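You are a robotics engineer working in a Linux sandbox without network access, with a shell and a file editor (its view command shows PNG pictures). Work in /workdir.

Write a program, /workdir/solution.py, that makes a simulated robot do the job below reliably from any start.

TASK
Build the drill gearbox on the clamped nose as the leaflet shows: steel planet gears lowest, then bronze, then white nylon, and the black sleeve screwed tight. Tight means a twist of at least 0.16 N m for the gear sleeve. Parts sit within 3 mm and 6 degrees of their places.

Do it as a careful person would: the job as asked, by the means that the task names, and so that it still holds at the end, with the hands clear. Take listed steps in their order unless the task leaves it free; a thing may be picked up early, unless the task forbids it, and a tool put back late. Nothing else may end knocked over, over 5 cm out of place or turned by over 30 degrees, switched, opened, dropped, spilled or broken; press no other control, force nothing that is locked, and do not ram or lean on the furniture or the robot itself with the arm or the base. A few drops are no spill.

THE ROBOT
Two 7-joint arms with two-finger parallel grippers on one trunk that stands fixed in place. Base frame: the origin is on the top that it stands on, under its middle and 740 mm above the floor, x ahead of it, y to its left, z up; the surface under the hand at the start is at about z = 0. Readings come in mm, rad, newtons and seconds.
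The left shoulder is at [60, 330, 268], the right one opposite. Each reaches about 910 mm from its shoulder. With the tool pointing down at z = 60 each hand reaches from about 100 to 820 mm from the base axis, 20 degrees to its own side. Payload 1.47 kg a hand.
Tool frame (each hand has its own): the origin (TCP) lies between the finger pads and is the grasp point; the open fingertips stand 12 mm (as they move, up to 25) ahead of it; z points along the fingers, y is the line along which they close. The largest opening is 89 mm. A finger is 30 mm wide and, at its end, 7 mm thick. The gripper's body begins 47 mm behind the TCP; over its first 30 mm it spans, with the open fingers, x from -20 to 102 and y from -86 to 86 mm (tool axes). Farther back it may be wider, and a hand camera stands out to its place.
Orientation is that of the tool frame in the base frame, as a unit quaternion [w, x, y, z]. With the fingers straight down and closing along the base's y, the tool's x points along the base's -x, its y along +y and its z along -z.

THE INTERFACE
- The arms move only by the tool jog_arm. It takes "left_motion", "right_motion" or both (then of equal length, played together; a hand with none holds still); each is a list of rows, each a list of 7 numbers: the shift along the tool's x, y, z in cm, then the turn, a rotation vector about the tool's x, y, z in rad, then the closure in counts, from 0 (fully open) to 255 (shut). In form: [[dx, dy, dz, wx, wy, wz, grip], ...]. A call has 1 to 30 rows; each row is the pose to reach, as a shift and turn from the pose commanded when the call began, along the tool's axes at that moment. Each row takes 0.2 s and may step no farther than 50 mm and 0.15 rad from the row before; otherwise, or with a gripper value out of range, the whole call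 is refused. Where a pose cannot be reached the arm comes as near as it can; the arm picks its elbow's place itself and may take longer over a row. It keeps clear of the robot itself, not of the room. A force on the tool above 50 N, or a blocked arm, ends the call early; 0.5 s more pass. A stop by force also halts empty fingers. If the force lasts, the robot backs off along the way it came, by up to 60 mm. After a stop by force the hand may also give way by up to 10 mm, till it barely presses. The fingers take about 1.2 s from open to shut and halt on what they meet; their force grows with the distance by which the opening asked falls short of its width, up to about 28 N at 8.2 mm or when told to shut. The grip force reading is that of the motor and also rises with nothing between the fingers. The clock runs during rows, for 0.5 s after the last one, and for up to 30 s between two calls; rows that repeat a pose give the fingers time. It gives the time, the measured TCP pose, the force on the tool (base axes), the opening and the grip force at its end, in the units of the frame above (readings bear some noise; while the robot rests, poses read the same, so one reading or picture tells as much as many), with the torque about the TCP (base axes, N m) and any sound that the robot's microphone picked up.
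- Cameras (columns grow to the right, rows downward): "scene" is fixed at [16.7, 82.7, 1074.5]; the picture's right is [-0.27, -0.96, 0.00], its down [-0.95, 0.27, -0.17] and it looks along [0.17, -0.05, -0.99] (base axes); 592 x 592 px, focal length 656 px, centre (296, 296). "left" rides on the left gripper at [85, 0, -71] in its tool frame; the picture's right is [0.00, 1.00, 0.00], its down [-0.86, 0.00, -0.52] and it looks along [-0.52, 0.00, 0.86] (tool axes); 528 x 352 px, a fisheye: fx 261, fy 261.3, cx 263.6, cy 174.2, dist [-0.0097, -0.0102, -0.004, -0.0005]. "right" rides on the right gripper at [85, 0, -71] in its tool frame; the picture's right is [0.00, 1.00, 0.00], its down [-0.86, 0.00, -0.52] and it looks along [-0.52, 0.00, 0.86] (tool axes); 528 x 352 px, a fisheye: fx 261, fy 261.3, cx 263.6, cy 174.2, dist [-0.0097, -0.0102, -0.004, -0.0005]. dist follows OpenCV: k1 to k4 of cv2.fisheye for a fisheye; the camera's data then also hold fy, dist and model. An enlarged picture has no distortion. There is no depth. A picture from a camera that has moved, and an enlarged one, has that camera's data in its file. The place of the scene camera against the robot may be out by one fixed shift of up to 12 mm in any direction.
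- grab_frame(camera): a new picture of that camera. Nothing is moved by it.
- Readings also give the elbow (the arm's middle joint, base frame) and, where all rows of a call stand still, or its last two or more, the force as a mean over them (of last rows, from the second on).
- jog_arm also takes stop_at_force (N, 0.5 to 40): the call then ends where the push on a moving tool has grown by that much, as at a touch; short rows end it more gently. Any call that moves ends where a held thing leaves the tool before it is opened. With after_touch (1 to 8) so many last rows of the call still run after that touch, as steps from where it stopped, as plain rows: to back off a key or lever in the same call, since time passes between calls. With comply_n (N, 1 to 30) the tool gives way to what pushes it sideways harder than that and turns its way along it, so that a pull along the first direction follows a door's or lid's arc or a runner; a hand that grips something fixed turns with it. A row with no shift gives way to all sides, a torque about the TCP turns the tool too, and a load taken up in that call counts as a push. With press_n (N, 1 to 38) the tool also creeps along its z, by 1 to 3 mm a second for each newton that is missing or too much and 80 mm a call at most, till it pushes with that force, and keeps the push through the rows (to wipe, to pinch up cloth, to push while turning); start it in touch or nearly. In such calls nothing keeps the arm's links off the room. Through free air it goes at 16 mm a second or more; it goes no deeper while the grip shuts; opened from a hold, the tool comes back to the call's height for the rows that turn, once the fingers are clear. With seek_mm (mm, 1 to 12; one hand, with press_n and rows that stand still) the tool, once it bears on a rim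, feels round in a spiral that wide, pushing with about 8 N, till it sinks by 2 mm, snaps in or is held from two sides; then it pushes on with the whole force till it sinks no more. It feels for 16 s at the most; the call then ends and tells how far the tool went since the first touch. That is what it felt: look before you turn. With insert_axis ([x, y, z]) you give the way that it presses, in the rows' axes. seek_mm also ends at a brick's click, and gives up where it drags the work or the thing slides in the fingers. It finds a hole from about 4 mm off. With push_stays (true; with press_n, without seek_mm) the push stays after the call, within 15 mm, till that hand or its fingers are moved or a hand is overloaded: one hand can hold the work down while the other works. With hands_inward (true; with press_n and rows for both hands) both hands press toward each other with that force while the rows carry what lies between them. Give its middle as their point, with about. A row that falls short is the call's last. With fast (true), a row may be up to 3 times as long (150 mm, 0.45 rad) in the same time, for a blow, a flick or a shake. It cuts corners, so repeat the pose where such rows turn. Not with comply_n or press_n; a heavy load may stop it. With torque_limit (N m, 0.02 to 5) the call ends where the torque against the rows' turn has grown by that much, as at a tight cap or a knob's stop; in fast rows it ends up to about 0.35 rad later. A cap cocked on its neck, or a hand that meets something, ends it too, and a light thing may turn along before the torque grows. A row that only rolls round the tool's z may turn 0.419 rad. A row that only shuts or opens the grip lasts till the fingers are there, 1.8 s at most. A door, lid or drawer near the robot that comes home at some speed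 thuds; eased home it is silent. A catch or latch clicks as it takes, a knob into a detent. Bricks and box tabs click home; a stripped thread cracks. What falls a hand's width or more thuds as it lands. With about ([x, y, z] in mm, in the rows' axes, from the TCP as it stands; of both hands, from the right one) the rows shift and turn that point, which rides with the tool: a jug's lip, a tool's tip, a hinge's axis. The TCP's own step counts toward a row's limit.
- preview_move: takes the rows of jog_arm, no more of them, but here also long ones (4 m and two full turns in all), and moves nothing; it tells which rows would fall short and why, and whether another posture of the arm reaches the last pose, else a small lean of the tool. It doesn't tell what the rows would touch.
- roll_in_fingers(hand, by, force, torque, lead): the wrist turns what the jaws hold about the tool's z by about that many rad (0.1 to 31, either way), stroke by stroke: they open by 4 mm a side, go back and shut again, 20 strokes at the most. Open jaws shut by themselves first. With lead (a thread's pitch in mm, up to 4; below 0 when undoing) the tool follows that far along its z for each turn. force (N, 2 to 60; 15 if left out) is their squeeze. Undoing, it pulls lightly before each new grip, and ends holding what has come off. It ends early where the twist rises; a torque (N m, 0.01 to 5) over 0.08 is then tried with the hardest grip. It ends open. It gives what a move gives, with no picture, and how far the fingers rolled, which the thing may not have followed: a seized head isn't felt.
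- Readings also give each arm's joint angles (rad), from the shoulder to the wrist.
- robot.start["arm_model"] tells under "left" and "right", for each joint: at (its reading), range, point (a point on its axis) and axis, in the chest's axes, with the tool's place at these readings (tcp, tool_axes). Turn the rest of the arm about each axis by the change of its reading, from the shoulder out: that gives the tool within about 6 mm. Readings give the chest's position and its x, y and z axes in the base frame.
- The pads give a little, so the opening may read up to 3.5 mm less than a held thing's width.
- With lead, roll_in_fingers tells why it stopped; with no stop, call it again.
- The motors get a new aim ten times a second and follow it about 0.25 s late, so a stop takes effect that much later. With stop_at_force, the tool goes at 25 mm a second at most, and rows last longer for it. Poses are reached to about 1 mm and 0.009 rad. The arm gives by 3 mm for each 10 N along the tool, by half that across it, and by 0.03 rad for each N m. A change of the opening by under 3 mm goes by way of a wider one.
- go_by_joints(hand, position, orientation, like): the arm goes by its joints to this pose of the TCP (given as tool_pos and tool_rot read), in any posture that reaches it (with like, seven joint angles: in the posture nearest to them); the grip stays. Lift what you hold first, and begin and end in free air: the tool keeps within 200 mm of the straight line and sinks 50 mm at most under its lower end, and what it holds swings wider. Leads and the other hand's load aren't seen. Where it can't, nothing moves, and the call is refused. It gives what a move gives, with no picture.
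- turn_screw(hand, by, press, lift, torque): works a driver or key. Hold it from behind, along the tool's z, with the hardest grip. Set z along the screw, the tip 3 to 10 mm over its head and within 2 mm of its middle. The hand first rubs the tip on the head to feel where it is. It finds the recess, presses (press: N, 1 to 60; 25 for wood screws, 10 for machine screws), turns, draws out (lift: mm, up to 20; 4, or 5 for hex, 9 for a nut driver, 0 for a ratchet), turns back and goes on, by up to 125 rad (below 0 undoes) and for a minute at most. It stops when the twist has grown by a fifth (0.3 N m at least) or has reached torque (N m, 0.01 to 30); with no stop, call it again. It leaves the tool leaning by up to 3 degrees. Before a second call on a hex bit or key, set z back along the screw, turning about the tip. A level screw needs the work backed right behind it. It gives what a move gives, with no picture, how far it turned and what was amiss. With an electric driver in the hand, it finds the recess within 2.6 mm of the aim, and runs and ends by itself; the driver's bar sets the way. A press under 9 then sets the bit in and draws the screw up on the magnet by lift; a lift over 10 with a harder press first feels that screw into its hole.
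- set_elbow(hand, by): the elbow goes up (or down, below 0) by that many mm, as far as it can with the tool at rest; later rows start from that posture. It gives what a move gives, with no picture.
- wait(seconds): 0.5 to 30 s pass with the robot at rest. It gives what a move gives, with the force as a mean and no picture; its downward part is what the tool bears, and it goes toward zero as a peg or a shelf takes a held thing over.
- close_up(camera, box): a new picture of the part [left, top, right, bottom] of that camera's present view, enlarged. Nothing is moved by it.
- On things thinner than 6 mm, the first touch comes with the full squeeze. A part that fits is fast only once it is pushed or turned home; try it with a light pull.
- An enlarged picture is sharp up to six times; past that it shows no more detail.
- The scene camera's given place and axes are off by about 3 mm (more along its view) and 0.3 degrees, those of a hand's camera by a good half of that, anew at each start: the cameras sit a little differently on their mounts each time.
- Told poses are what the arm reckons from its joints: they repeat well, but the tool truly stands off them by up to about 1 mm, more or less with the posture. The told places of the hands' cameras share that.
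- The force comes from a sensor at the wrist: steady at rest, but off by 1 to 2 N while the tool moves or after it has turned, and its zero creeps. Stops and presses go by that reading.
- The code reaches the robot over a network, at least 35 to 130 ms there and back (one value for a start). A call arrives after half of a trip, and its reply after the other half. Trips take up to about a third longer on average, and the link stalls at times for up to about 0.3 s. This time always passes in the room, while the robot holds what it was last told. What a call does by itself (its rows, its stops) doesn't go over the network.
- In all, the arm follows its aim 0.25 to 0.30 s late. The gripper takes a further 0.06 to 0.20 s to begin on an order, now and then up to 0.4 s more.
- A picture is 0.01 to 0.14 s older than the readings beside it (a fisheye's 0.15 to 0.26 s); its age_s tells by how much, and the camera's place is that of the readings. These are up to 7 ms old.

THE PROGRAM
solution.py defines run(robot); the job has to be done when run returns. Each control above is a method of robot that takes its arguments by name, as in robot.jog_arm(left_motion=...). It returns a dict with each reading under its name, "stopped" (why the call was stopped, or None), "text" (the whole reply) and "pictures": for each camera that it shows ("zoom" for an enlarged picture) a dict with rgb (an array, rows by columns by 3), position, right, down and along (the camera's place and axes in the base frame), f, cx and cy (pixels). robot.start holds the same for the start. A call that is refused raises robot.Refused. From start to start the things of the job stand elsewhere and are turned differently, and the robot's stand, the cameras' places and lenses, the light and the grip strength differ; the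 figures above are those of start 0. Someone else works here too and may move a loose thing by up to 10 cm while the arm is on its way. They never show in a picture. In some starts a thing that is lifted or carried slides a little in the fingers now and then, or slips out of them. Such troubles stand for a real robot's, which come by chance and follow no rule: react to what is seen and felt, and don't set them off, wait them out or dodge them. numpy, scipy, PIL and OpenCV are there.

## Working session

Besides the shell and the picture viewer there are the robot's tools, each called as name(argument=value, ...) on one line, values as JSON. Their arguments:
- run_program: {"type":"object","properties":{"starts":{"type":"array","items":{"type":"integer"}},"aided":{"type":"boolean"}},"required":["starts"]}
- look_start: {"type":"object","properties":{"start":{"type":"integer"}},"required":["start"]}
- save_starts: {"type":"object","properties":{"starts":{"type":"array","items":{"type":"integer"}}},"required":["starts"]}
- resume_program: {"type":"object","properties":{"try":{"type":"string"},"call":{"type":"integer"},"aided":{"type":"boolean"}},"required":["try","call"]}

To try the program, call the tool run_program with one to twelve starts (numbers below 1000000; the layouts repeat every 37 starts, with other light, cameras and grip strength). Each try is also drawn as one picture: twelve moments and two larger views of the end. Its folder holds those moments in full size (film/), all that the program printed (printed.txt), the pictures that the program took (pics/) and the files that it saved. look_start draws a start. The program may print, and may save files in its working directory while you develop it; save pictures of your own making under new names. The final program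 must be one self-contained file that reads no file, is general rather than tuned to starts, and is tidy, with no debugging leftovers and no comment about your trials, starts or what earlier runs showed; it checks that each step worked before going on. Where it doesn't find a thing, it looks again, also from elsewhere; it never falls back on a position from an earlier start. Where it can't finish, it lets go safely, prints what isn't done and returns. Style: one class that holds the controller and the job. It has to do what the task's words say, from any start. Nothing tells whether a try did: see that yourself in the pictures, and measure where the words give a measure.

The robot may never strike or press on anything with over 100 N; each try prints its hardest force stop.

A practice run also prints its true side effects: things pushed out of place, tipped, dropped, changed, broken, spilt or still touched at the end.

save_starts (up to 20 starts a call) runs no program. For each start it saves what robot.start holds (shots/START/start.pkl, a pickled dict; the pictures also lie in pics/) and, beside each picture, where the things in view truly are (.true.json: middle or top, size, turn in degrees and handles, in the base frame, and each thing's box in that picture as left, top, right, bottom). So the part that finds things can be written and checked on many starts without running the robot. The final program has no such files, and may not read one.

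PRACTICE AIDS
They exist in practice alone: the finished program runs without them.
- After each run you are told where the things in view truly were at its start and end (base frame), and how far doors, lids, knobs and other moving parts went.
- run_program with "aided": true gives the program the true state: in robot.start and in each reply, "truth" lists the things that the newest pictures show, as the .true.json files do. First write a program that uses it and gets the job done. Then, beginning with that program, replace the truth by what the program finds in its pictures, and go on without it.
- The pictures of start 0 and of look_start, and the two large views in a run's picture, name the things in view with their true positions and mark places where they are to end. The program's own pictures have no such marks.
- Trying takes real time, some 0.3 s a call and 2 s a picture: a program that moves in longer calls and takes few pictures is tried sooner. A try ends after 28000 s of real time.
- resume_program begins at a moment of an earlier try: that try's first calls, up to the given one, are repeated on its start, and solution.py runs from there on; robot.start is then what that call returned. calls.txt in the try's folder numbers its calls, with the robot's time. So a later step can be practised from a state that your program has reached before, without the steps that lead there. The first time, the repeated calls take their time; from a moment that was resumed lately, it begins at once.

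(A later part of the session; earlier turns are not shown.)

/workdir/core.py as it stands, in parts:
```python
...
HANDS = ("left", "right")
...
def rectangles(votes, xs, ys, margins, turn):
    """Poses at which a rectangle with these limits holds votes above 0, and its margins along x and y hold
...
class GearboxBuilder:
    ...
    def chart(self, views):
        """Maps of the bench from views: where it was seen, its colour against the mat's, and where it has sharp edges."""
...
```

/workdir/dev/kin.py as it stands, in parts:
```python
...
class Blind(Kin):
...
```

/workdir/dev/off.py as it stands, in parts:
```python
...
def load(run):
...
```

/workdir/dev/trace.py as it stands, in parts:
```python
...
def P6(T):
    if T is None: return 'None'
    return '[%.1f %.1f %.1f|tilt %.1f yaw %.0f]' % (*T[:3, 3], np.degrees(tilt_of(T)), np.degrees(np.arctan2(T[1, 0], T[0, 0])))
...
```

```bash
cd /workdir && cat > dev/y5.py <<'E'
from kin import *
ims=[]
for run in sys.argv[1:]:
    V=load(run); b=Blind(SimpleNamespace(start=pickle.load(open('/workdir/shots/14/start.pkl','rb'))))
    views=[v for v in V.values() if v.eye[2]>385][:8]
    seen,colour,_=b.chart(views)
    card = ndimage.binary_closing(colour.min(-1) > 1.35, iterations=4)
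    print(run,[(round(s,2),P6(p)) for s,p in rectangles(np.float32(seen*(2*card-1)), (0, 32), (-212, 212), (24, 0, 24), 0.6)[:4]])
    im=np.uint8(np.clip(colour[::-1,::-1,::-1]*100,0,255)); im2=np.uint8(np.dstack([card[::-1,::-1]*255]*3))
    ims.append(np.vstack([im,im2]))
cv2.imwrite('/tmp/o.png',cv2.resize(np.hstack(ims),None,fx=1.6,fy=1.6))
E
./py y5.py 053_start88 044_start14 053_start94; cat > dev/y3.py <<'E'
from kin import *
for i in [101,88,*range(200,218)]:
    r=pickle.load(open(f'/workdir/shots/{i}/start.pkl','rb'))
    print(i,i%37,*[(h[0],np.round(r[h+'_tool_pos']).tolist(),np.round(r[h+'_joint angles'],1).tolist()) for h in HANDS])
E
./py y3.py
```

```text
053_start88 [(0.82, '[464.00 -128.00 0.00|tilt 0.0 yaw 1.4]'), (0.48, '[-96.00 480.00 0.00|tilt 0.0 yaw 0.0]'), (0.43, '[340.00 676.00 0.00|tilt 0.0 yaw 0.0]')]
044_start14 [(0.81, '[464.00 -124.00 0.00|tilt 0.0 yaw 0.0]'), (0.3, '[412.00 668.00 0.00|tilt 0.0 yaw 5.7]'), (0.17, '[-156.00 -420.00 0.00|tilt 0.0 yaw -21.5]')]
053_start94 [(0.8, '[452.00 8.00 0.00|tilt 0.0 yaw -1.4]'), (0.37, '[484.00 -660.00 0.00|tilt 0.0 yaw 0.0]'), (0.21, '[416.00 716.00 0.00|tilt 0.0 yaw -34.4]'), (0.14, '[-152.00 -452.00 0.00|tilt 0.0 yaw -34.4]')]
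101 27 ('l', [526.0, 391.0, 276.0], [1.1, 1.1, -1.9, 1.8, 1.0, 1.8, 2.3]) ('r', [513.0, -66.0, 351.0], [0.1, 0.2, 0.4, 1.5, -0.1, 1.5, -2.6])
88 14 ('l', [462.0, -31.0, 287.0], [0.6, 0.2, 0.2, 1.6, -0.0, 1.3, -2.4]) ('r', [417.0, -403.0, 368.0], [-1.1, -0.5, 0.7, 2.0, 0.3, 1.6, 2.6])
200 15 ('l', [396.0, 504.0, 311.0], [-1.2, -0.4, 0.6, 2.1, 0.2, 1.4, 2.5]) ('r', [462.0, 20.0, 292.0], [0.6, 0.2, 0.1, 1.6, -0.0, 1.3, -2.4])
201 16 ('l', [325.0, 218.0, 362.0], [1.1, -0.7, -0.4, 2.2, -0.3, 1.6, -2.4]) ('r', [378.0, -104.0, 318.0], [0.8, -0.3, -0.2, 2.1, -0.1, 1.4, -2.5])
202 17 ('l', [431.0, 168.0, 286.0], [1.2, -0.3, -0.7, 2.1, -0.2, 1.3, -2.5]) ('r', [378.0, -103.0, 312.0], [0.8, -0.3, -0.2, 2.1, -0.1, 1.3, -2.5])
203 18 ('l', [407.0, 519.0, 296.0], [-0.8, -0.3, 0.3, 2.1, 0.1, 1.3, 2.6]) ('r', [462.0, 26.0, 269.0], [0.6, 0.2, 0.2, 1.7, -0.0, 1.3, -2.4])
204 19 ('l', [356.0, 490.0, 371.0], [-0.9, -0.5, 0.3, 2.1, 0.1, 1.5, 2.5]) ('r', [463.0, 6.0, 370.0], [0.6, 0.2, 0.2, 1.4, -0.0, 1.5, -2.4])
205 20 ('l', [382.0, 85.0, 286.0], [0.8, -0.3, -0.2, 2.1, -0.0, 1.3, -2.5]) ('r', [332.0, -208.0, 361.0], [1.1, -0.7, -0.4, 2.2, -0.3, 1.6, -2.4])
206 21 ('l', [375.0, 332.0, 314.0], [0.7, -0.7, -0.5, 2.3, -0.3, 1.5, -2.8]) ('r', [319.0, -24.0, 366.0], [0.5, -0.3, 0.3, 1.9, 0.1, 1.5, -2.4])
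207 22 ('l', [462.0, 414.0, 312.0], [-1.1, -0.3, 0.8, 2.0, 0.3, 1.4, 2.7]) ('r', [389.0, -48.0, 320.0], [0.6, -0.2, 0.1, 1.9, 0.0, 1.4, -2.4])
208 23 ('l', [398.0, 235.0, 334.0], [0.6, -0.5, -0.3, 2.2, -0.1, 1.4, -2.7]) ('r', [443.0, -136.0, 278.0], [1.0, -0.2, -0.5, 2.1, -0.1, 1.2, -2.6])
209 24 ('l', [410.0, 216.0, 285.0], [1.4, -0.7, -0.9, 2.2, -0.5, 1.4, -2.4]) ('r', [379.0, -99.0, 299.0], [0.8, -0.3, -0.2, 2.1, -0.1, 1.3, -2.5])
210 25 ('l', [389.0, 430.0, 317.0], [-1.0, -0.6, 0.5, 2.2, 0.3, 1.4, 2.6]) ('r', [462.0, 26.0, 310.0], [0.6, 0.2, 0.2, 1.6, -0.0, 1.4, -2.4])
211 26 ('l', [428.0, 324.0, 281.0], [0.9, -0.5, -0.7, 2.2, -0.4, 1.3, -2.8]) ('r', [379.0, -96.0, 288.0], [0.8, -0.3, -0.2, 2.2, -0.1, 1.3, -2.5])
212 27 ('l', [386.0, 333.0, 323.0], [1.0, -0.8, -0.7, 2.2, -0.5, 1.6, -2.6]) ('r', [388.0, -51.0, 313.0], [0.6, -0.2, 0.1, 2.0, 0.0, 1.3, -2.4])
213 28 ('l', [355.0, 297.0, 340.0], [1.0, -0.8, -0.6, 2.2, -0.4, 1.6, -2.6]) ('r', [389.0, -49.0, 277.0], [0.6, -0.2, 0.1, 2.1, 0.0, 1.2, -2.4])
214 29 ('l', [390.0, 318.0, 321.0], [0.8, -0.6, -0.6, 2.2, -0.3, 1.5, -2.8]) ('r', [546.0, -30.0, 274.0], [0.1, 0.4, 0.5, 1.5, -0.2, 1.3, -2.5])
215 30 ('l', [390.0, -39.0, 279.0], [0.8, 0.1, 0.1, 1.8, -0.0, 1.3, -2.3]) ('r', [346.0, -458.0, 358.0], [-0.9, -0.6, 0.3, 2.2, 0.2, 1.5, 2.5])
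216 31 ('l', [450.0, 108.0, 285.0], [0.5, -0.1, 0.0, 2.0, 0.0, 1.3, -2.6]) ('r', [427.0, -179.0, 272.0], [1.4, -0.5, -0.9, 2.2, -0.4, 1.3, -2.4])
217 32 ('l', [422.0, 484.0, 359.0], [-0.8, -0.3, 0.3, 2.0, 0.1, 1.5, 2.6]) ('r', [386.0, 66.0, 295.0], [0.8, 0.1, 0.1, 1.7, -0.0, 1.3, -2.3])
```

View /tmp/o.png

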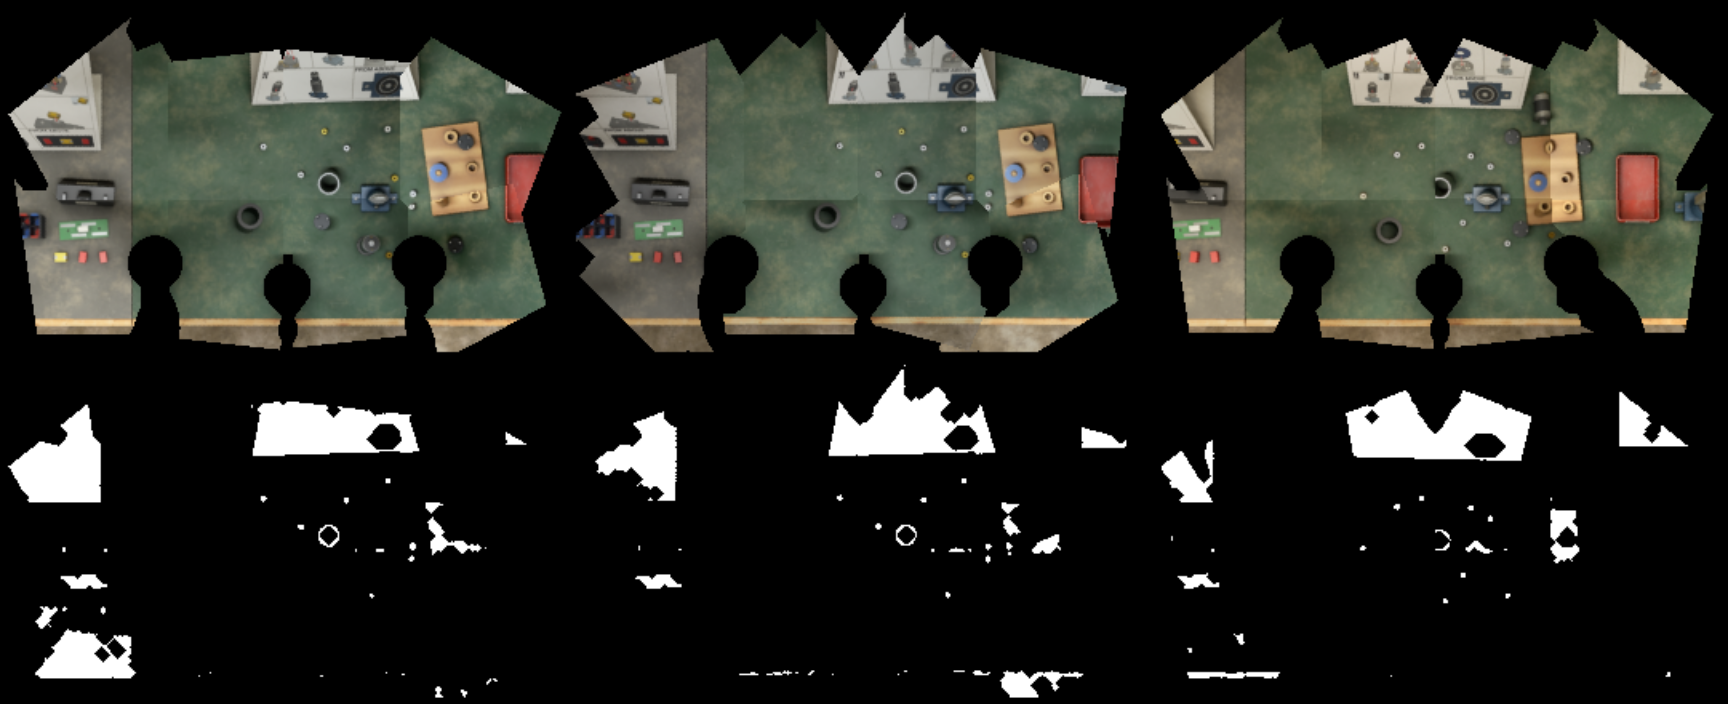

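```bash
cd /workdir && awk '/^STEP/{f=1} f' runs/053_start97/log.txt | grep -v " prev " | cut -c1-200 | head -60; grep -n "FOUND\|GONE\|CONFIRM" runs/053_start97/log.txt | tail -22 | cut -c1-100
```

```text
STEP ('spindle', None) 
plan spindle [125.2 -246.3 0.3|tilt 2.8 yaw 110] 4.2s ('left', 'cost 1.12', '[137.5 -242.4 57.7|tilt 14.9 yaw 31]', 47.0)
SETBACK there is no free way for the hand
plan spindle [125.2 -246.3 0.3|tilt 2.8 yaw 110] 1.6s ('left', 'cost 1.15', '[138.8 -245.5 57.6|tilt 15.6 yaw 16]', 47.0)
  #89 jog_ l n26 3.5s [151.9 -244.3 111.0|tilt 15.4 yaw 16] F [3.5, 2.0, -7.0] Tz 0.12 w 46.8 0.1 q3 0.85 q6 1.00 
  #92 jog_ l n8 1.3s [152.3 -244.3 106.1|tilt 15.5 yaw 16] F [3.4, 1.9, -7.2] Tz 0.12 w 46.8 0.1 q3 0.86 q6 1.00 
refit spindle [125.2 -246.3 0.3|tilt 2.8 yaw 110] -> [135.4 -241.5 0.3|tilt 0.0 yaw 120] 0.11
SETBACK the spindle isn't where it was
  #95 jog_ l n30 3.0s [340.8 603.9 328.7|tilt 0.2 yaw 56] F [3.1, 1.4, -7.3] Tz 0.06 w 46.8 0.1 q3 -0.09 q6 1.38 
  #96 jog_ l n5 0.8s [287.2 647.0 328.4|tilt 0.1 yaw 55] F [3.2, 1.6, -7.2] Tz 0.05 w 46.8 0.1 q3 -0.20 q6 1.39 
  #98 jog_ r n30 2.8s [186.6 -284.9 318.0|tilt 15.3 yaw 144] F [0.1, -0.3, 0.1] Tz -0.01 w 88.8 0.0 q3 -0.37 q6 1.86 
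  #99 jog_ r n4 0.7s [178.5 -279.3 314.9|tilt 15.6 yaw 150] F [0.1, -0.1, 0.0] Tz 0.0 w 88.8 0.1 q3 -0.36 q6 1.87 
  #102 jog_ r n8 1.0s [151.7 -188.1 338.6|tilt 10.1 yaw 135] F [0.1, -0.4, -0.1] Tz 0.01 w 88.8 0.1 q3 0.21 q6 1.75 
  #105 jog_ r n7 1.0s [288.6 -164.2 338.5|tilt 10.2 yaw 135] F [0.1, -0.2, 0.0] Tz 0.0 w 88.8 0.1 q3 0.04 q6 1.50 
  #108 jog_ r n10 1.2s [71.8 -168.1 338.1|tilt 10.3 yaw 135] F [-0.1, -0.2, -0.1] Tz 0.0 w 88.8 0.0 q3 0.36 q6 1.84 
MISSING ['spindle'] total 283 mount [-0.08  0.01  0.47] [ 1.86  0.42 -2.34] offset [0.07 0.62 0.  ]
  #111 jog_ r n12 1.2s [147.3 -248.5 314.6|tilt 15.3 yaw -180] F [0.2, -0.2, 0.0] Tz 0.0 w 88.8 0.1 q3 -0.32 q6 1.90 
  #114 jog_ r n13 1.3s [399.2 -302.7 315.5|tilt 15.6 yaw 120] F [0.0, -0.1, 0.0] Tz 0.0 w 88.8 0.1 q3 -0.77 q6 1.49 
  #117 jog_ r n15 1.6s [140.5 11.5 314.6|tilt 15.6 yaw 165] F [0.0, -0.1, 0.1] Tz 0.01 w 88.8 0.1 q3 -0.20 q6 1.37 
  #120 jog_ r n11 1.3s [408.6 -0.3 314.7|tilt 15.3 yaw 135] F [-0.1, -0.4, 0.1] Tz -0.01 w 88.8 0.0 q3 -0.48 q6 1.40 
  #123 jog_ r n30 3.0s [286.5 -647.0 327.9|tilt 0.4 yaw -54] F [0.1, -0.5, 0.1] Tz 0.0 w 88.8 0.0 q3 -0.81 q6 1.45 
  #124 jog_ r n2 0.8s [286.7 -647.0 327.9|tilt 0.2 yaw -54] F [0.0, -0.4, -0.1] Tz 0.0 w 88.8 0.2 q3 -0.81 q6 1.45 
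  #126 jog_ l n30 3.4s [206.3 284.2 325.8|tilt 13.1 yaw -143] F [1.4, 1.3, -2.8] Tz 0.06 w 88.8 0.0 q3 -0.12 q6 1.84 
  #127 jog_ l n9 1.3s [154.5 264.4 315.1|tilt 15.4 yaw -180] F [0.1, 0.9, -0.4] Tz 0.04 w 88.8 0.0 q3 -0.12 q6 1.92 
  #130 jog_ l n15 2.0s [380.0 396.6 315.2|tilt 15.4 yaw -105] F [2.4, 1.5, -5.9] Tz -0.02 w 88.8 0.1 q3 -0.45 q6 1.50 
  #133 jog_ l n15 2.1s [66.4 523.8 321.0|tilt 7.0 yaw -30] F [3.5, 1.8, -8.3] Tz 0.02 w 88.8 0.0 q3 -0.48 q6 1.76 
  #136 jog_ l n12 1.6s [356.9 535.3 320.4|tilt 6.8 yaw -45] F [3.2, 1.7, -8.3] Tz 0.02 w 88.8 0.1 q3 -0.29 q6 1.35 
  #139 jog_ l n19 2.4s [286.7 647.2 328.1|tilt 0.1 yaw 54] F [3.0, 1.4, -7.4] Tz 0.06 w 88.8 0.2 q3 -0.23 q6 1.39 
  #141 jog_ r n13 1.9s [203.9 -338.6 338.7|tilt 10.1 yaw -90] F [0.0, -0.5, 0.0] Tz 0.01 w 88.8 0.1 q3 -0.06 q6 1.82 
  #144 jog_ r n8 1.3s [352.2 -302.5 338.3|tilt 10.1 yaw -90] F [-0.1, -0.3, 0.1] Tz 0.0 w 88.8 0.1 q3 0.11 q6 1.51 
  #147 jog_ r n8 0.9s [196.6 -291.9 321.4|tilt 18.9 yaw -90] F [-0.2, -0.3, 0.0] Tz -0.01 w 88.8 0.0 q3 -0.06 q6 1.82 
  #150 jog_ r n7 1.0s [308.0 -230.5 338.5|tilt 10.6 yaw -90] F [0.1, -0.3, 0.1] Tz 0.0 w 88.8 0.0 q3 0.25 q6 1.57 
  #153 jog_ r n16 1.8s [286.3 -647.1 328.2|tilt 0.3 yaw -55] F [0.0, -0.4, 0.0] Tz 0.0 w 88.8 0.0 q3 -0.49 q6 1.40 
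  #155 jog_ l n25 2.7s [388.5 32.2 348.6|tilt 1.9 yaw -90] F [2.6, 1.1, -5.9] Tz 0.06 w 88.8 0.2 q3 0.50 q6 1.46 
CONFIRM spindle [320.2 -77.2 0.7|tilt 7.4 yaw 79] 0.54 151
  #158 jog_ l n25 3.3s [286.5 647.5 327.8|tilt 0.1 yaw 54] F [3.3, 1.6, -7.8] Tz 0.07 w 88.8 0.1 q3 -0.23 q6 1.38 
  #160 jog_ r n23 2.3s [326.2 -77.3 179.5|tilt 10.2 yaw 30] F [-0.1, -0.4, 0.1] Tz -0.01 w 88.8 0.0 q3 0.34 q6 1.15 
CONFIRM spindle [155.8 -193.3 5.1|tilt 69.7 yaw -29] 0.53 142
  #163 jog_ r n10 1.4s [149.7 -214.2 167.1|tilt 10.4 yaw 45] F [0.0, -0.6, 0.2] Tz -0.01 w 88.8 0.1 q3 0.20 q6 1.47 
MISSING ['spindle'] total 352 mount [-0.08  0.01  0.47] [ 1.86  0.42 -2.34] offset [0.07 0.62 0.  ]
SETBACK no spindle is to be found
  #166 jog_ r n8 1.1s [115.9 -262.2 320.6|tilt 6.8 yaw 60] F [0.1, -0.4, 0.1] Tz 0.0 w 88.8 0.0 q3 0.01 q6 1.92 
  #169 jog_ r n10 1.1s [317.3 -173.4 338.5|tilt 10.3 yaw 60] F [0.0, -0.6, 0.0] Tz -0.01 w 88.8 0.0 q3 -0.08 q6 1.63 
  #172 jog_ r n7 0.8s [207.8 -168.0 338.3|tilt 10.4 yaw 45] F [0.1, -0.5, 0.1] Tz -0.02 w 88.8 0.0 q3 0.07 q6 1.74 
  #175 jog_ r n9 1.0s [416.5 -147.6 338.5|tilt 10.3 yaw 45] F [0.0, -0.4, 0.1] Tz 0.0 w 88.8 0.0 q3 -0.10 q6 1.60 
CONFIRM spindle [144.3 -222.7 54.6|tilt 173.6 yaw 73] 0.57 173
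  #178 jog_ r n13 1.4s [144.4 -222.4 180.5|tilt 10.3 yaw 60] F [0.0, -0.6, 0.3] Tz -0.01 w 88.8 0.0 q3 0.10 q6 1.53 
CONFIRM spindle [388.3 -129.2 0.3|tilt 2.8 yaw 96] 0.52 176
  #181 jog_ r n11 1.2s [391.8 -125.3 179.4|tilt 10.3 yaw 45] F [0.1, -0.7, 0.2] Tz -0.02 w 88.8 0.0 q3 -0.04 q6 1.15 
MISSING ['spindle'] total 370 mount [-0.08  0.01  0.47] [ 1.86  0.42 -2.34] offset [0.07 0.62 0.  ]
  #184 jog_ r n24 2.4s [147.2 -247.8 314.5|tilt 15.6 yaw 180] F [0.5, -0.4, 0.2] Tz -0.02 w 88.8 0.0 q3 -0.29 q6 1.90 
  #187 jog_ r n13 1.3s [399.6 -302.9 315.3|tilt 15.4 yaw 120] F [0.0, -0.5, 0.2] Tz 0.0 w 88.8 0.2 q3 -0.73 q6 1.49 
  #190 jog_ r n16 1.6s [140.9 12.0 315.1|tilt 15.7 yaw 165] F [0.5, -0.6, 0.2] Tz -0.01 w 88.8 0.1 q3 -0.13 q6 1.38 
  #193 jog_ r n11 1.4s [408.5 -0.6 314.9|tilt 15.5 yaw 135] F [0.2, -0.8, 0.2] Tz -0.02 w 88.8 0.1 q3 -0.41 q6 1.39 
  #196 jog_ r n30 2.8s [286.8 -647.2 328.2|tilt 0.1 yaw -54] F [0.3, -0.5, 0.1] Tz 0.0 w 88.8 0.1 q3 -0.78 q6 1.44 
  #197 jog_ r n2 0.5s [287.0 -647.2 328.3|tilt 0.0 yaw -54] F [0.3, -0.6, 0.1] Tz 0.0 w 88.8 0.1 q3 -0.78 q6 1.44 
  #199 jog_ l n30 2.7s [204.4 283.6 325.9|tilt 13.2 yaw -144] F [1.5, 0.9, -2.8] Tz 0.03 w 88.8 0.1 q3 -0.12 q6 1.84 
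  #200 jog_ l n9 1.3s [155.3 264.7 315.0|tilt 15.6 yaw 180] F [0.4, 0.6, -0.4] Tz 0.03 w 88.8 0.0 q3 -0.13 q6 1.92 
  #203 jog_ l n15 1.8s [379.9 397.4 314.7|tilt 15.6 yaw -105] F [2.2, 1.7, -5.9] Tz -0.01 w 88.8 0.1 q3 -0.46 q6 1.50 
  #206 jog_ l n15 1.7s [66.2 523.7 320.7|tilt 6.8 yaw -30] F [3.6, 1.7, -8.3] Tz 0.01 w 88.8 0.0 q3 -0.48 q6 1.77 
76:FOUND gear [177.4 182.2 0.1|tilt 0.4 yaw 13] 0.86 0.85 80
77:FOUND motor [142.1 -168.2 25.6|tilt 95.6 yaw 9] 0.96 0.77 63
78:FOUND carrier [326.1 -52.6 0.2|tilt 1.9 yaw 69] 0.85 0.77 69
79:FOUND carrier [378.6 -133.7 1.7|tilt 19.1 yaw 100] 0.80 0.77 69
80:FOUND gear [81.2 114.1 0.1|tilt 0.8 yaw 4] 0.82 0.77 80
141:CONFIRM spindle [320.2 -77.2 0.7|tilt 7.4 yaw 79] 0.54 151
146:CONFIRM spindle [155.8 -193.3 5.1|tilt 69.7 yaw -29] 0.53 142
159:CONFIRM spindle [144.3 -222.7 54.6|tilt 173.6 yaw 73] 0.57 173
162:CONFIRM spindle [388.3 -129.2 0.3|tilt 2.8 yaw 96] 0.52 176
199:CONFIRM spindle [299.1 -67.5 0.4|tilt 4.1 yaw 59] 0.50 225
257:CONFIRM spindle [149.3 -191.0 5.5|tilt 71.3 yaw -26] 0.52 302
292:CONFIRM spindle [389.8 -131.8 0.4|tilt 4.2 yaw 84] 0.51 346
337:CONFIRM spindle [411.5 47.6 0.3|tilt 2.8 yaw 66] 0.63 408
340:CONFIRM spindle [327.9 -60.4 54.0|tilt 176.0 yaw 169] 0.51 405
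343:CONFIRM spindle [296.0 -203.5 12.2|tilt 2.6 yaw 47] 0.50 399
391:CONFIRM spindle [142.5 -224.9 53.6|tilt 178.5 yaw 131] 0.59 471
445:CONFIRM spindle [155.1 -192.4 5.4|tilt 70.6 yaw -72] 0.51 546
480:CONFIRM spindle [339.2 -50.4 0.2|tilt 2.2 yaw 61] 0.66 590
483:CONFIRM spindle [386.6 -121.9 0.2|tilt 1.6 yaw 88] 0.62 590
496:CONFIRM spindle [179.2 -222.9 5.9|tilt 72.2 yaw -100] 0.51 611
531:CONFIRM spindle [413.9 58.3 0.2|tilt 2.4 yaw 98] 0.58 658
580:CONFIRM spindle [339.9 -31.5 5.1|tilt 69.6 yaw -21] 0.52 715
```

```bash
cd /workdir && wc -l src/*.py && cat src/8_survey.py
```

```text
   117 src/1_geometry.py
   179 src/2_shapes.py
   125 src/3_arm.py
   272 src/4_vision.py
    33 src/5_constants.py
   333 src/6_controller.py
   383 src/7_planner.py
   262 src/8_survey.py
   288 src/9_job.py
  1992 total
    # ------------------------------------------------------------ surveying the bench

    def sweep(self, wanted, closely, bearing=None):
        """Pictures of the wanted cells of the bench: wide ones from above, or close and slanting ones."""
        radius, slant, least = (95, 0.5, 6) if closely else (190, 0, 40)
        wanted, views = wanted.copy(), []
        for spot in cover(wanted, 0.76 * radius, least):
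            if (wanted & (length(BENCH - spot) < 0.76 * radius)).sum() >= least:
                view = self.look(spot + Z * 6, radius, 400 + 60 * slant, slant, bearing=bearing)
                if view:
                    views.append(view)
                    near = wanted & (length(BENCH - spot) < 0.8 * radius)
                    wanted[near] = ~self.shows(view, BENCH[near] + Z * 6, self.things)
        return views

    def open_bench(self):
        """The cells of the bench on which a part may lie."""
        cells = (np.abs(BENCH[..., 0] - 220) < 290) & (np.abs(BENCH[..., 1]) < 576)
        cells[cells] = self.room(BENCH[cells] + Z * 5, self.things) > 4
        return cells

    def chart(self, views):
        """Maps of the bench from views: where it was seen, its colour against the mat's, and where it has sharp edges."""
        cells = BENCH + Z * 6
        offset, colour = np.full(cells.shape[:2], np.inf), np.zeros(cells.shape, np.float32)
        busy = np.zeros(cells.shape[:2], bool)
        for view in views:
            seen = self.shows(view, cells, [thing for thing in self.things if thing.kind != "block"])
            pixels = project(view, cells[seen])
            scale = scale_at(view, cells[seen].mean(0))
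            rgb = pick_pixels(cv2.GaussianBlur(view.rgb, (0, 0), 1.5 * scale), pixels)
            mat = rgb[rgb.argmax(1) == 1, 1]
            busy[seen] |= busy_at(view, cells[seen])
            nearer = length(cells[seen] - view.eye) < offset[seen]
            colour[seen] = np.where(nearer[:, None], rgb / (np.median(mat) if len(mat) else 110), colour[seen])
            offset[seen] = np.minimum(offset[seen], length(cells[seen] - view.eye))
        return offset < np.inf, colour, busy

    def add(self, kind, pose):
        thing = SimpleNamespace(kind=kind, shape=SHAPES[kind], pose=pose, base=None, failures=[], shades=[], moves=0)
        self.things.append(thing)
        if kind in COUNTS:
            self.sides = [min(self.sides[0], pose[1, 3] - 190), max(self.sides[1], pose[1, 3] + 190)]
        return thing

    def find_furniture(self, views):
        """Finds the mat, the leaflets and the tray by their colours. Returns the pose of the wooden block's middle."""
        seen, colour, _ = self.chart(views)
        red, green, blue = np.moveaxis(colour, -1, 0)
        self.mat = pad(hull_of_largest(pad(seen & (green > 1.04 * red) & (green > 1.04 * blue), -1)), -3)

        def votes(mask):
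            return np.float32(seen * (2 * mask - 1))

        card = ndimage.binary_closing(colour.min(-1) > 1.35, iterations=4)
        for score, pose in rectangles(votes(card), (0, 32), (-212, 212), (24, 0, 24), 0.6):
            if score > 0.35:
                self.add("leaflet", pose @ spin(Y, 0.61))
        for score, pose in rectangles(votes(red > 1.5 * green), (-88, 88), (-52, 52), (12, 12, 12), np.pi / 2)[:1]:
            if score > 0.42:
                self.add("tray", pose)
                self.mat &= (BENCH[..., 1] - pose[1, 3]) * (BENCH[self.mat, 1].mean() - pose[1, 3]) > 0
        return rectangles(votes(wooden(colour) & self.mat), (-109, 109), (-69, 69), (12, 12, 12), np.pi / 2)[0][1]

    def unexplained(self, views):
        """The cells of the mat where views show something that isn't known."""
        return ndimage.binary_opening(self.chart(views)[2], np.ones((3, 3))) & self.mat & self.open_bench()

    def patches(self, view):
        """The patches of a view that show something unknown, each as points in line with its pixels."""
        middle = along_rays(view, view.eye + np.append((np.array(view.rgb.shape[:2]) / 2 - view.centre) / view.f, 1) @ view.axes, 20)
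        grid = middle + spread(1.7 * len(view.rgb) / 2 / scale_at(view, middle), 2)
        grid = grid.reshape(round(len(grid) ** 0.5), -1, 3)
        busy = busy_at(view, grid)
        busy[busy] = self.shows(view, grid[busy], self.things, 2.5)
        busy = ndimage.binary_fill_holes(pad(pad(ndimage.binary_opening(busy, np.ones((2, 2))), 11), -10))
        busy = ndimage.binary_opening(busy, np.ones((4, 4)))
        labels, count = ndimage.label(busy)
        return [grid[labels == k + 1] for k in range(count)]

    def rest(self, view, shape, pose):
        """A pose moved along the line of sight till the shape rests on the bench or on something low."""
        points, middle = apply(pose, shape.skin), apply(pose, shape.middle)
        bottom = points[:, 2].min()
        levels = np.linspace(26.4, 0, 54)
        shifts = along_rays(view, middle, middle[2] - bottom + levels) - middle
        feet = points[points[:, 2] < bottom + 1.5].mean(0) * [1, 1, 0] + Z * bottom + shifts
        borne = levels == 0
        for other, place in self.blockers(middle):
            if other.low and other is not shape:
                borne |= distance(other, place, feet) < 0.25
        return moved(pose, shifts[borne.argmax()])

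    def sightings(self, view, kinds, ways):
        """Things of these kinds that a view may show: for each the share of its edges seen, kind, pose and view."""
        found = []
        for patch, kind in product(self.patches(view), kinds):
            shape, blockers = SHAPES[kind], self.blockers(patch.mean(0))
            if len(patch) < shape.size ** 2 / 8:
                continue
            for poses in rests(kind)[:ways if kind in self.missing() else min(ways, 2)]:
                look = looks(shape, poses[0])[1]
                places = along_rays(view, patch, apply(poses[0], shape.middle)[2]) * [1, 1, 0]
                middle = places.mean(0)
                scores = np.array([scan(view, look, frame(middle) @ pose, places - middle, 1) for pose in poses])
                for _ in range(4 if kind == "gear" else 2):
                    which, where = np.unravel_index(scores.argmax(), scores.shape)
                    if scores[which, where] < 0.42:
                        break
                    scores[:, length(places - places[where]) < shape.size] = 0
                    guess = self.rest(view, shape, frame(places[where]) @ poses[which])
                    pose, support = locate(view, shape, [guess], spread(1.5, 0.7), [3, 3, 3, 0.06, 0.06, 0.3], blockers)
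                    found.append(SimpleNamespace(support=support, kind=kind, pose=pose, view=view))
        return found

    def missing(self):
        """The kinds of which too few are known. Of the gears, only those count that match a step still to be done."""
        known = [thing.kind for thing in self.things if thing.kind != "gear" or thing.base is not None]
        known += [gear.kind for metal in {metal for _, metal in self.steps if metal} for gear in self.loose("gear", metal)]
        return [kind for kind, count in COUNTS.items() if known.count(kind) < count]

    def recognise(self, views, kinds, least, ways=9):
        """Adds the parts that views show with more than a least share of their edges, the surest first.
        Returns the other sightings that may be true."""
        found, doubtful = [sighting for view in views if kinds for sighting in self.sightings(view, kinds, ways)], []
        for sighting in sorted(found, key=lambda sighting: -sighting.support - SHAPES[sighting.kind].size / 150):
            sighting.pose = self.rest(sighting.view, SHAPES[sighting.kind], sighting.pose)
            if sighting.support > 0.5 and self.is_new(sighting):
                if sighting.support > least + 0.08 * (sighting.kind not in self.missing()):
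                    self.add(sighting.kind, sighting.pose)
                    LOG('FOUND', sighting.kind, P6(sighting.pose), '%.2f' % sighting.support, least, sighting.view.n)
                else:
                    doubtful.append(sighting)
        return doubtful

    def is_new(self, sighting):
        """Whether a sighting is in plain view, in a place where no known thing is, and isn't just wood."""
        shape, pose = SHAPES[sighting.kind], sighting.pose
        points = apply(pose, shape.skin)
        twin = any(other is shape and length(apply(pose - place, shape.middle)) < 11 for other, place in self.blockers(pose[:3, 3]))
        seen = self.shows(sighting.view, points, self.things, 0)
        if twin or (self.room(points) < -2).mean() > 0.08 or seen.mean() < 0.45:
            return False
        within = 0.85 * points[seen] + 0.15 * apply(pose, shape.middle)
        return sighting.kind == "gear" or wooden(pick_pixels(sighting.view.rgb, project(sighting.view, within))).mean() < 0.6

    def confirm(self, sightings):
        """Looks from near by at doubtful sightings of missing parts, and adds what is surely there or seen again."""
        visited = []
        for sighting in sightings:
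            middle = apply(sighting.pose, SHAPES[sighting.kind].middle)
            if len(visited) < 5 and sighting.kind in self.missing() and all(length(middle - at) > 20 for at in visited) and self.is_new(sighting):
                visited.append(middle)
                LOG('CONFIRM', sighting.kind, P6(sighting.pose), '%.2f' % sighting.support, sighting.view.n)
                view = self.look(middle, SHAPES[sighting.kind].size + 30, 230, 0.5)
                for again in self.recognise([view] if view else [], self.missing(), 0.77):
                    agreed = again.kind == sighting.kind and length(apply(again.pose, SHAPES[again.kind].middle) - middle) < 10
                    if agreed and again.support > 0.65 and self.is_new(again):
                        self.add(again.kind, again.pose)
                        LOG('FOUND', again.kind, P6(again.pose), '%.2f' % again.support, 0.65, again.view.n)

    def strike_off(self, views):
        """Forgets the loose things in whose place a view shows a bare surface."""
        for view, thing in product(views, self.loose()):
            points = apply(thing.pose, thing.shape.skin)
            seen = self.shows(view, points, [other for other in self.things if other is not thing], 2)
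            if seen.mean() > 0.6 and busy_at(view, points[seen]).mean() < 0.1:
                LOG('GONE', thing.kind, P6(thing.pose), view.n)
                self.forget(thing)

    def note_shade(self, view, gear, pose):
        """Notes how yellow and how light a gear's flank is against the mat. Faces may glare; steel flanks mirror the mat."""
        pixels = view.rgb[::4, ::4].reshape(-1, 3)
        mat = pixels[pixels[:, 1] > 1.04 * pixels[:, [0, 2]].max(1)]
        outward = np.tile(on_circle(1, compass(90)), (3, 1))
        points = apply(pose, 7.2 * outward + np.outer(np.repeat([2.5, 4, 5.5], 90), Z))
        facing = outward @ pose[:3, :3].T @ unit(view.eye - pose[:3, 3])
        seen = (facing > 0.7 * facing.max()) & self.shows(view, points, [thing for thing in self.things if thing is not gear], 0.5)
        if seen.sum() > 20 and facing.max() > 0.25 and len(mat) > len(pixels) / 10:
            red, green, blue = np.median(pick_pixels(view.rgb, project(view, points[seen])), 0) / np.median(mat, 0) + 0.01
            gear.shades.append([0.35 - blue / red, np.log(red) + 3 * np.log(red / green) + 0.1, facing.max() ** 2])

    def loose(self, kind=None, metal=None):
        """The loose parts, or those of a kind; of gears, those that match a metal when all are dealt out to the steps left."""
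        things = [thing for thing in self.things if thing.kind in ([kind] if kind else COUNTS) and thing.base is None]
        if metal is None or not things:
            return things
        metals = [wanted for _, wanted in self.steps if wanted]
        shades = [np.array([[0, 0, 1e-3], *gear.shades]) for gear in things]
        yellow, light = np.transpose([np.average(shade[:, :2], 0, shade[:, 2]) for shade in shades])
        costs = {"steel": np.clip(light, -1.5, 1), "nylon": -np.clip(light, -1.5, 1), "bronze": -12 * yellow}
        gears, places = linear_sum_assignment(np.transpose([costs[wanted] for wanted in metals]))
        return [things[gear] for gear, place in zip(gears, places) if metals[place] == metal and costs[metal][gear] < 0.1]

    def find_nose(self, views):
        """Finds the nose, and the clamp round it. Tells whether it did."""
        found = [sighting for view in views for sighting in self.sightings(view, ["nose"], 1) if sighting.support > 0.6]
        if not found:
            return False
        best = max(found, key=lambda sighting: sighting.support)
        self.nose = self.add("nose", frame(self.rest(best.view, SHAPES["nose"], best.pose)[:3, 3] * [1, 1, 0]))
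        turned = self.nose.pose @ spin(Z, compass(72) / 2)
        self.clamp = self.add("clamp", best_match(best.view, SHAPES["clamp"], turned, spread(2, 1), 1)[0])
        self.clamp.pose[:3, 3] = self.nose.pose[:3, 3]
        return True

    def find_block(self, views, middle):
        """Finds the wooden block about the pose of its middle, which may be half a turn out."""
        shape, shifts = SHAPES["block"], spread(45, 3)
        poses = middle @ spin(Z, np.add.outer([0, np.pi], np.arange(-0.1, 0.11, 0.025)).ravel()) @ frame(Y * 40)
        views = [view for view in views if in_picture(view, project(view, apply(poses[0], shape.skin))).mean() > 0.3]
        scores = np.array([sum(scan(view, shape, pose, shifts, 2) for view in views) for pose in poses])
        which, where = np.unravel_index(scores.argmax(), scores.shape)
        pose, support = refine(views, shape, moved(poses[which], shifts[where]), [4, 4, 0.1, 0.001, 0.001, 0.05], (5, 3, 2.5))
        LOG('FOUND block', P6(pose), '%.2f' % support)
        self.block = self.add("block", pose)

    def examine(self, views):
        """Adds the missing parts that close views show, and notes the gears' shades."""
        self.recognise(views, self.missing(), 0.85, 1)
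        self.confirm(self.recognise(views, self.missing(), 0.77))
        for view, gear in product(views, self.loose("gear")):
            if in_picture(view, project(view, gear.pose[:3, 3]), 30):
                pose, support = locate(view, gear.shape, [gear.pose], spread(4, 1), [3, 3, 1, 0.02, 0.02, 0.3], self.blockers(gear.pose[:3, 3], [gear]))
                if support > 0.55:
                    self.note_shade(view, gear, pose)

    def survey(self):
        """Finds the furniture, the nose and the parts, and brings both arms' cameras to agree."""
        for hand in sorted(HANDS, key=lambda hand: self.way_to(hand, parking(self.arms[hand], SWINGS[0])) is None):
            self.park(hand)
        views = self.sweep(self.open_bench(), False)
        block = self.find_furniture(views)
        if not self.find_nose(views):
            views += self.sweep(self.open_bench(), False, 0)
            if not self.find_nose(views):
                raise Setback("the nose isn't to be seen")
        self.floor, self.sides = ABOVE_PARTS, [self.nose.pose[1, 3] - 330, self.nose.pose[1, 3] + 330]
        shifts = {hand: self.calibrate(hand) for hand in sorted(HANDS, key=lambda hand: hand not in self.working)}
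        common = np.mean(list(shifts.values()), 0)
        self.nose.pose, self.clamp.pose = moved(self.nose.pose, common), moved(self.clamp.pose, common)
        for hand in HANDS:
            self.offset[hand] = shifts[hand] - common
            self.commanded[hand] = moved(self.commanded[hand], -self.offset[hand])
        closer = self.sweep(self.unexplained(views), True)
        self.find_block(views + closer, block)
        self.examine(closer)
        if self.missing():
            self.look_again(views + self.sweep(self.open_bench() & self.mat & ~self.chart(views)[0], False))

    def look_again(self, views):
        """Looks closely, from a new side, at what wide views leave unexplained."""
        self.bearing += 2.4
        self.strike_off(views)
        self.examine(self.sweep(self.unexplained(views), True, self.bearing))

    def search(self, kind):
        """Looks for missing parts of a kind: about the places where things last were, then all over the mat."""
        near = np.any([length(BENCH - place * [1, 1, 0]) < 135 for place in self.traces[-3:]] or [~self.mat], 0)
        for cells in (near, self.mat):
            if kind in self.missing():
                self.look_again(self.sweep(cells & self.mat & self.open_bench(), False))
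```

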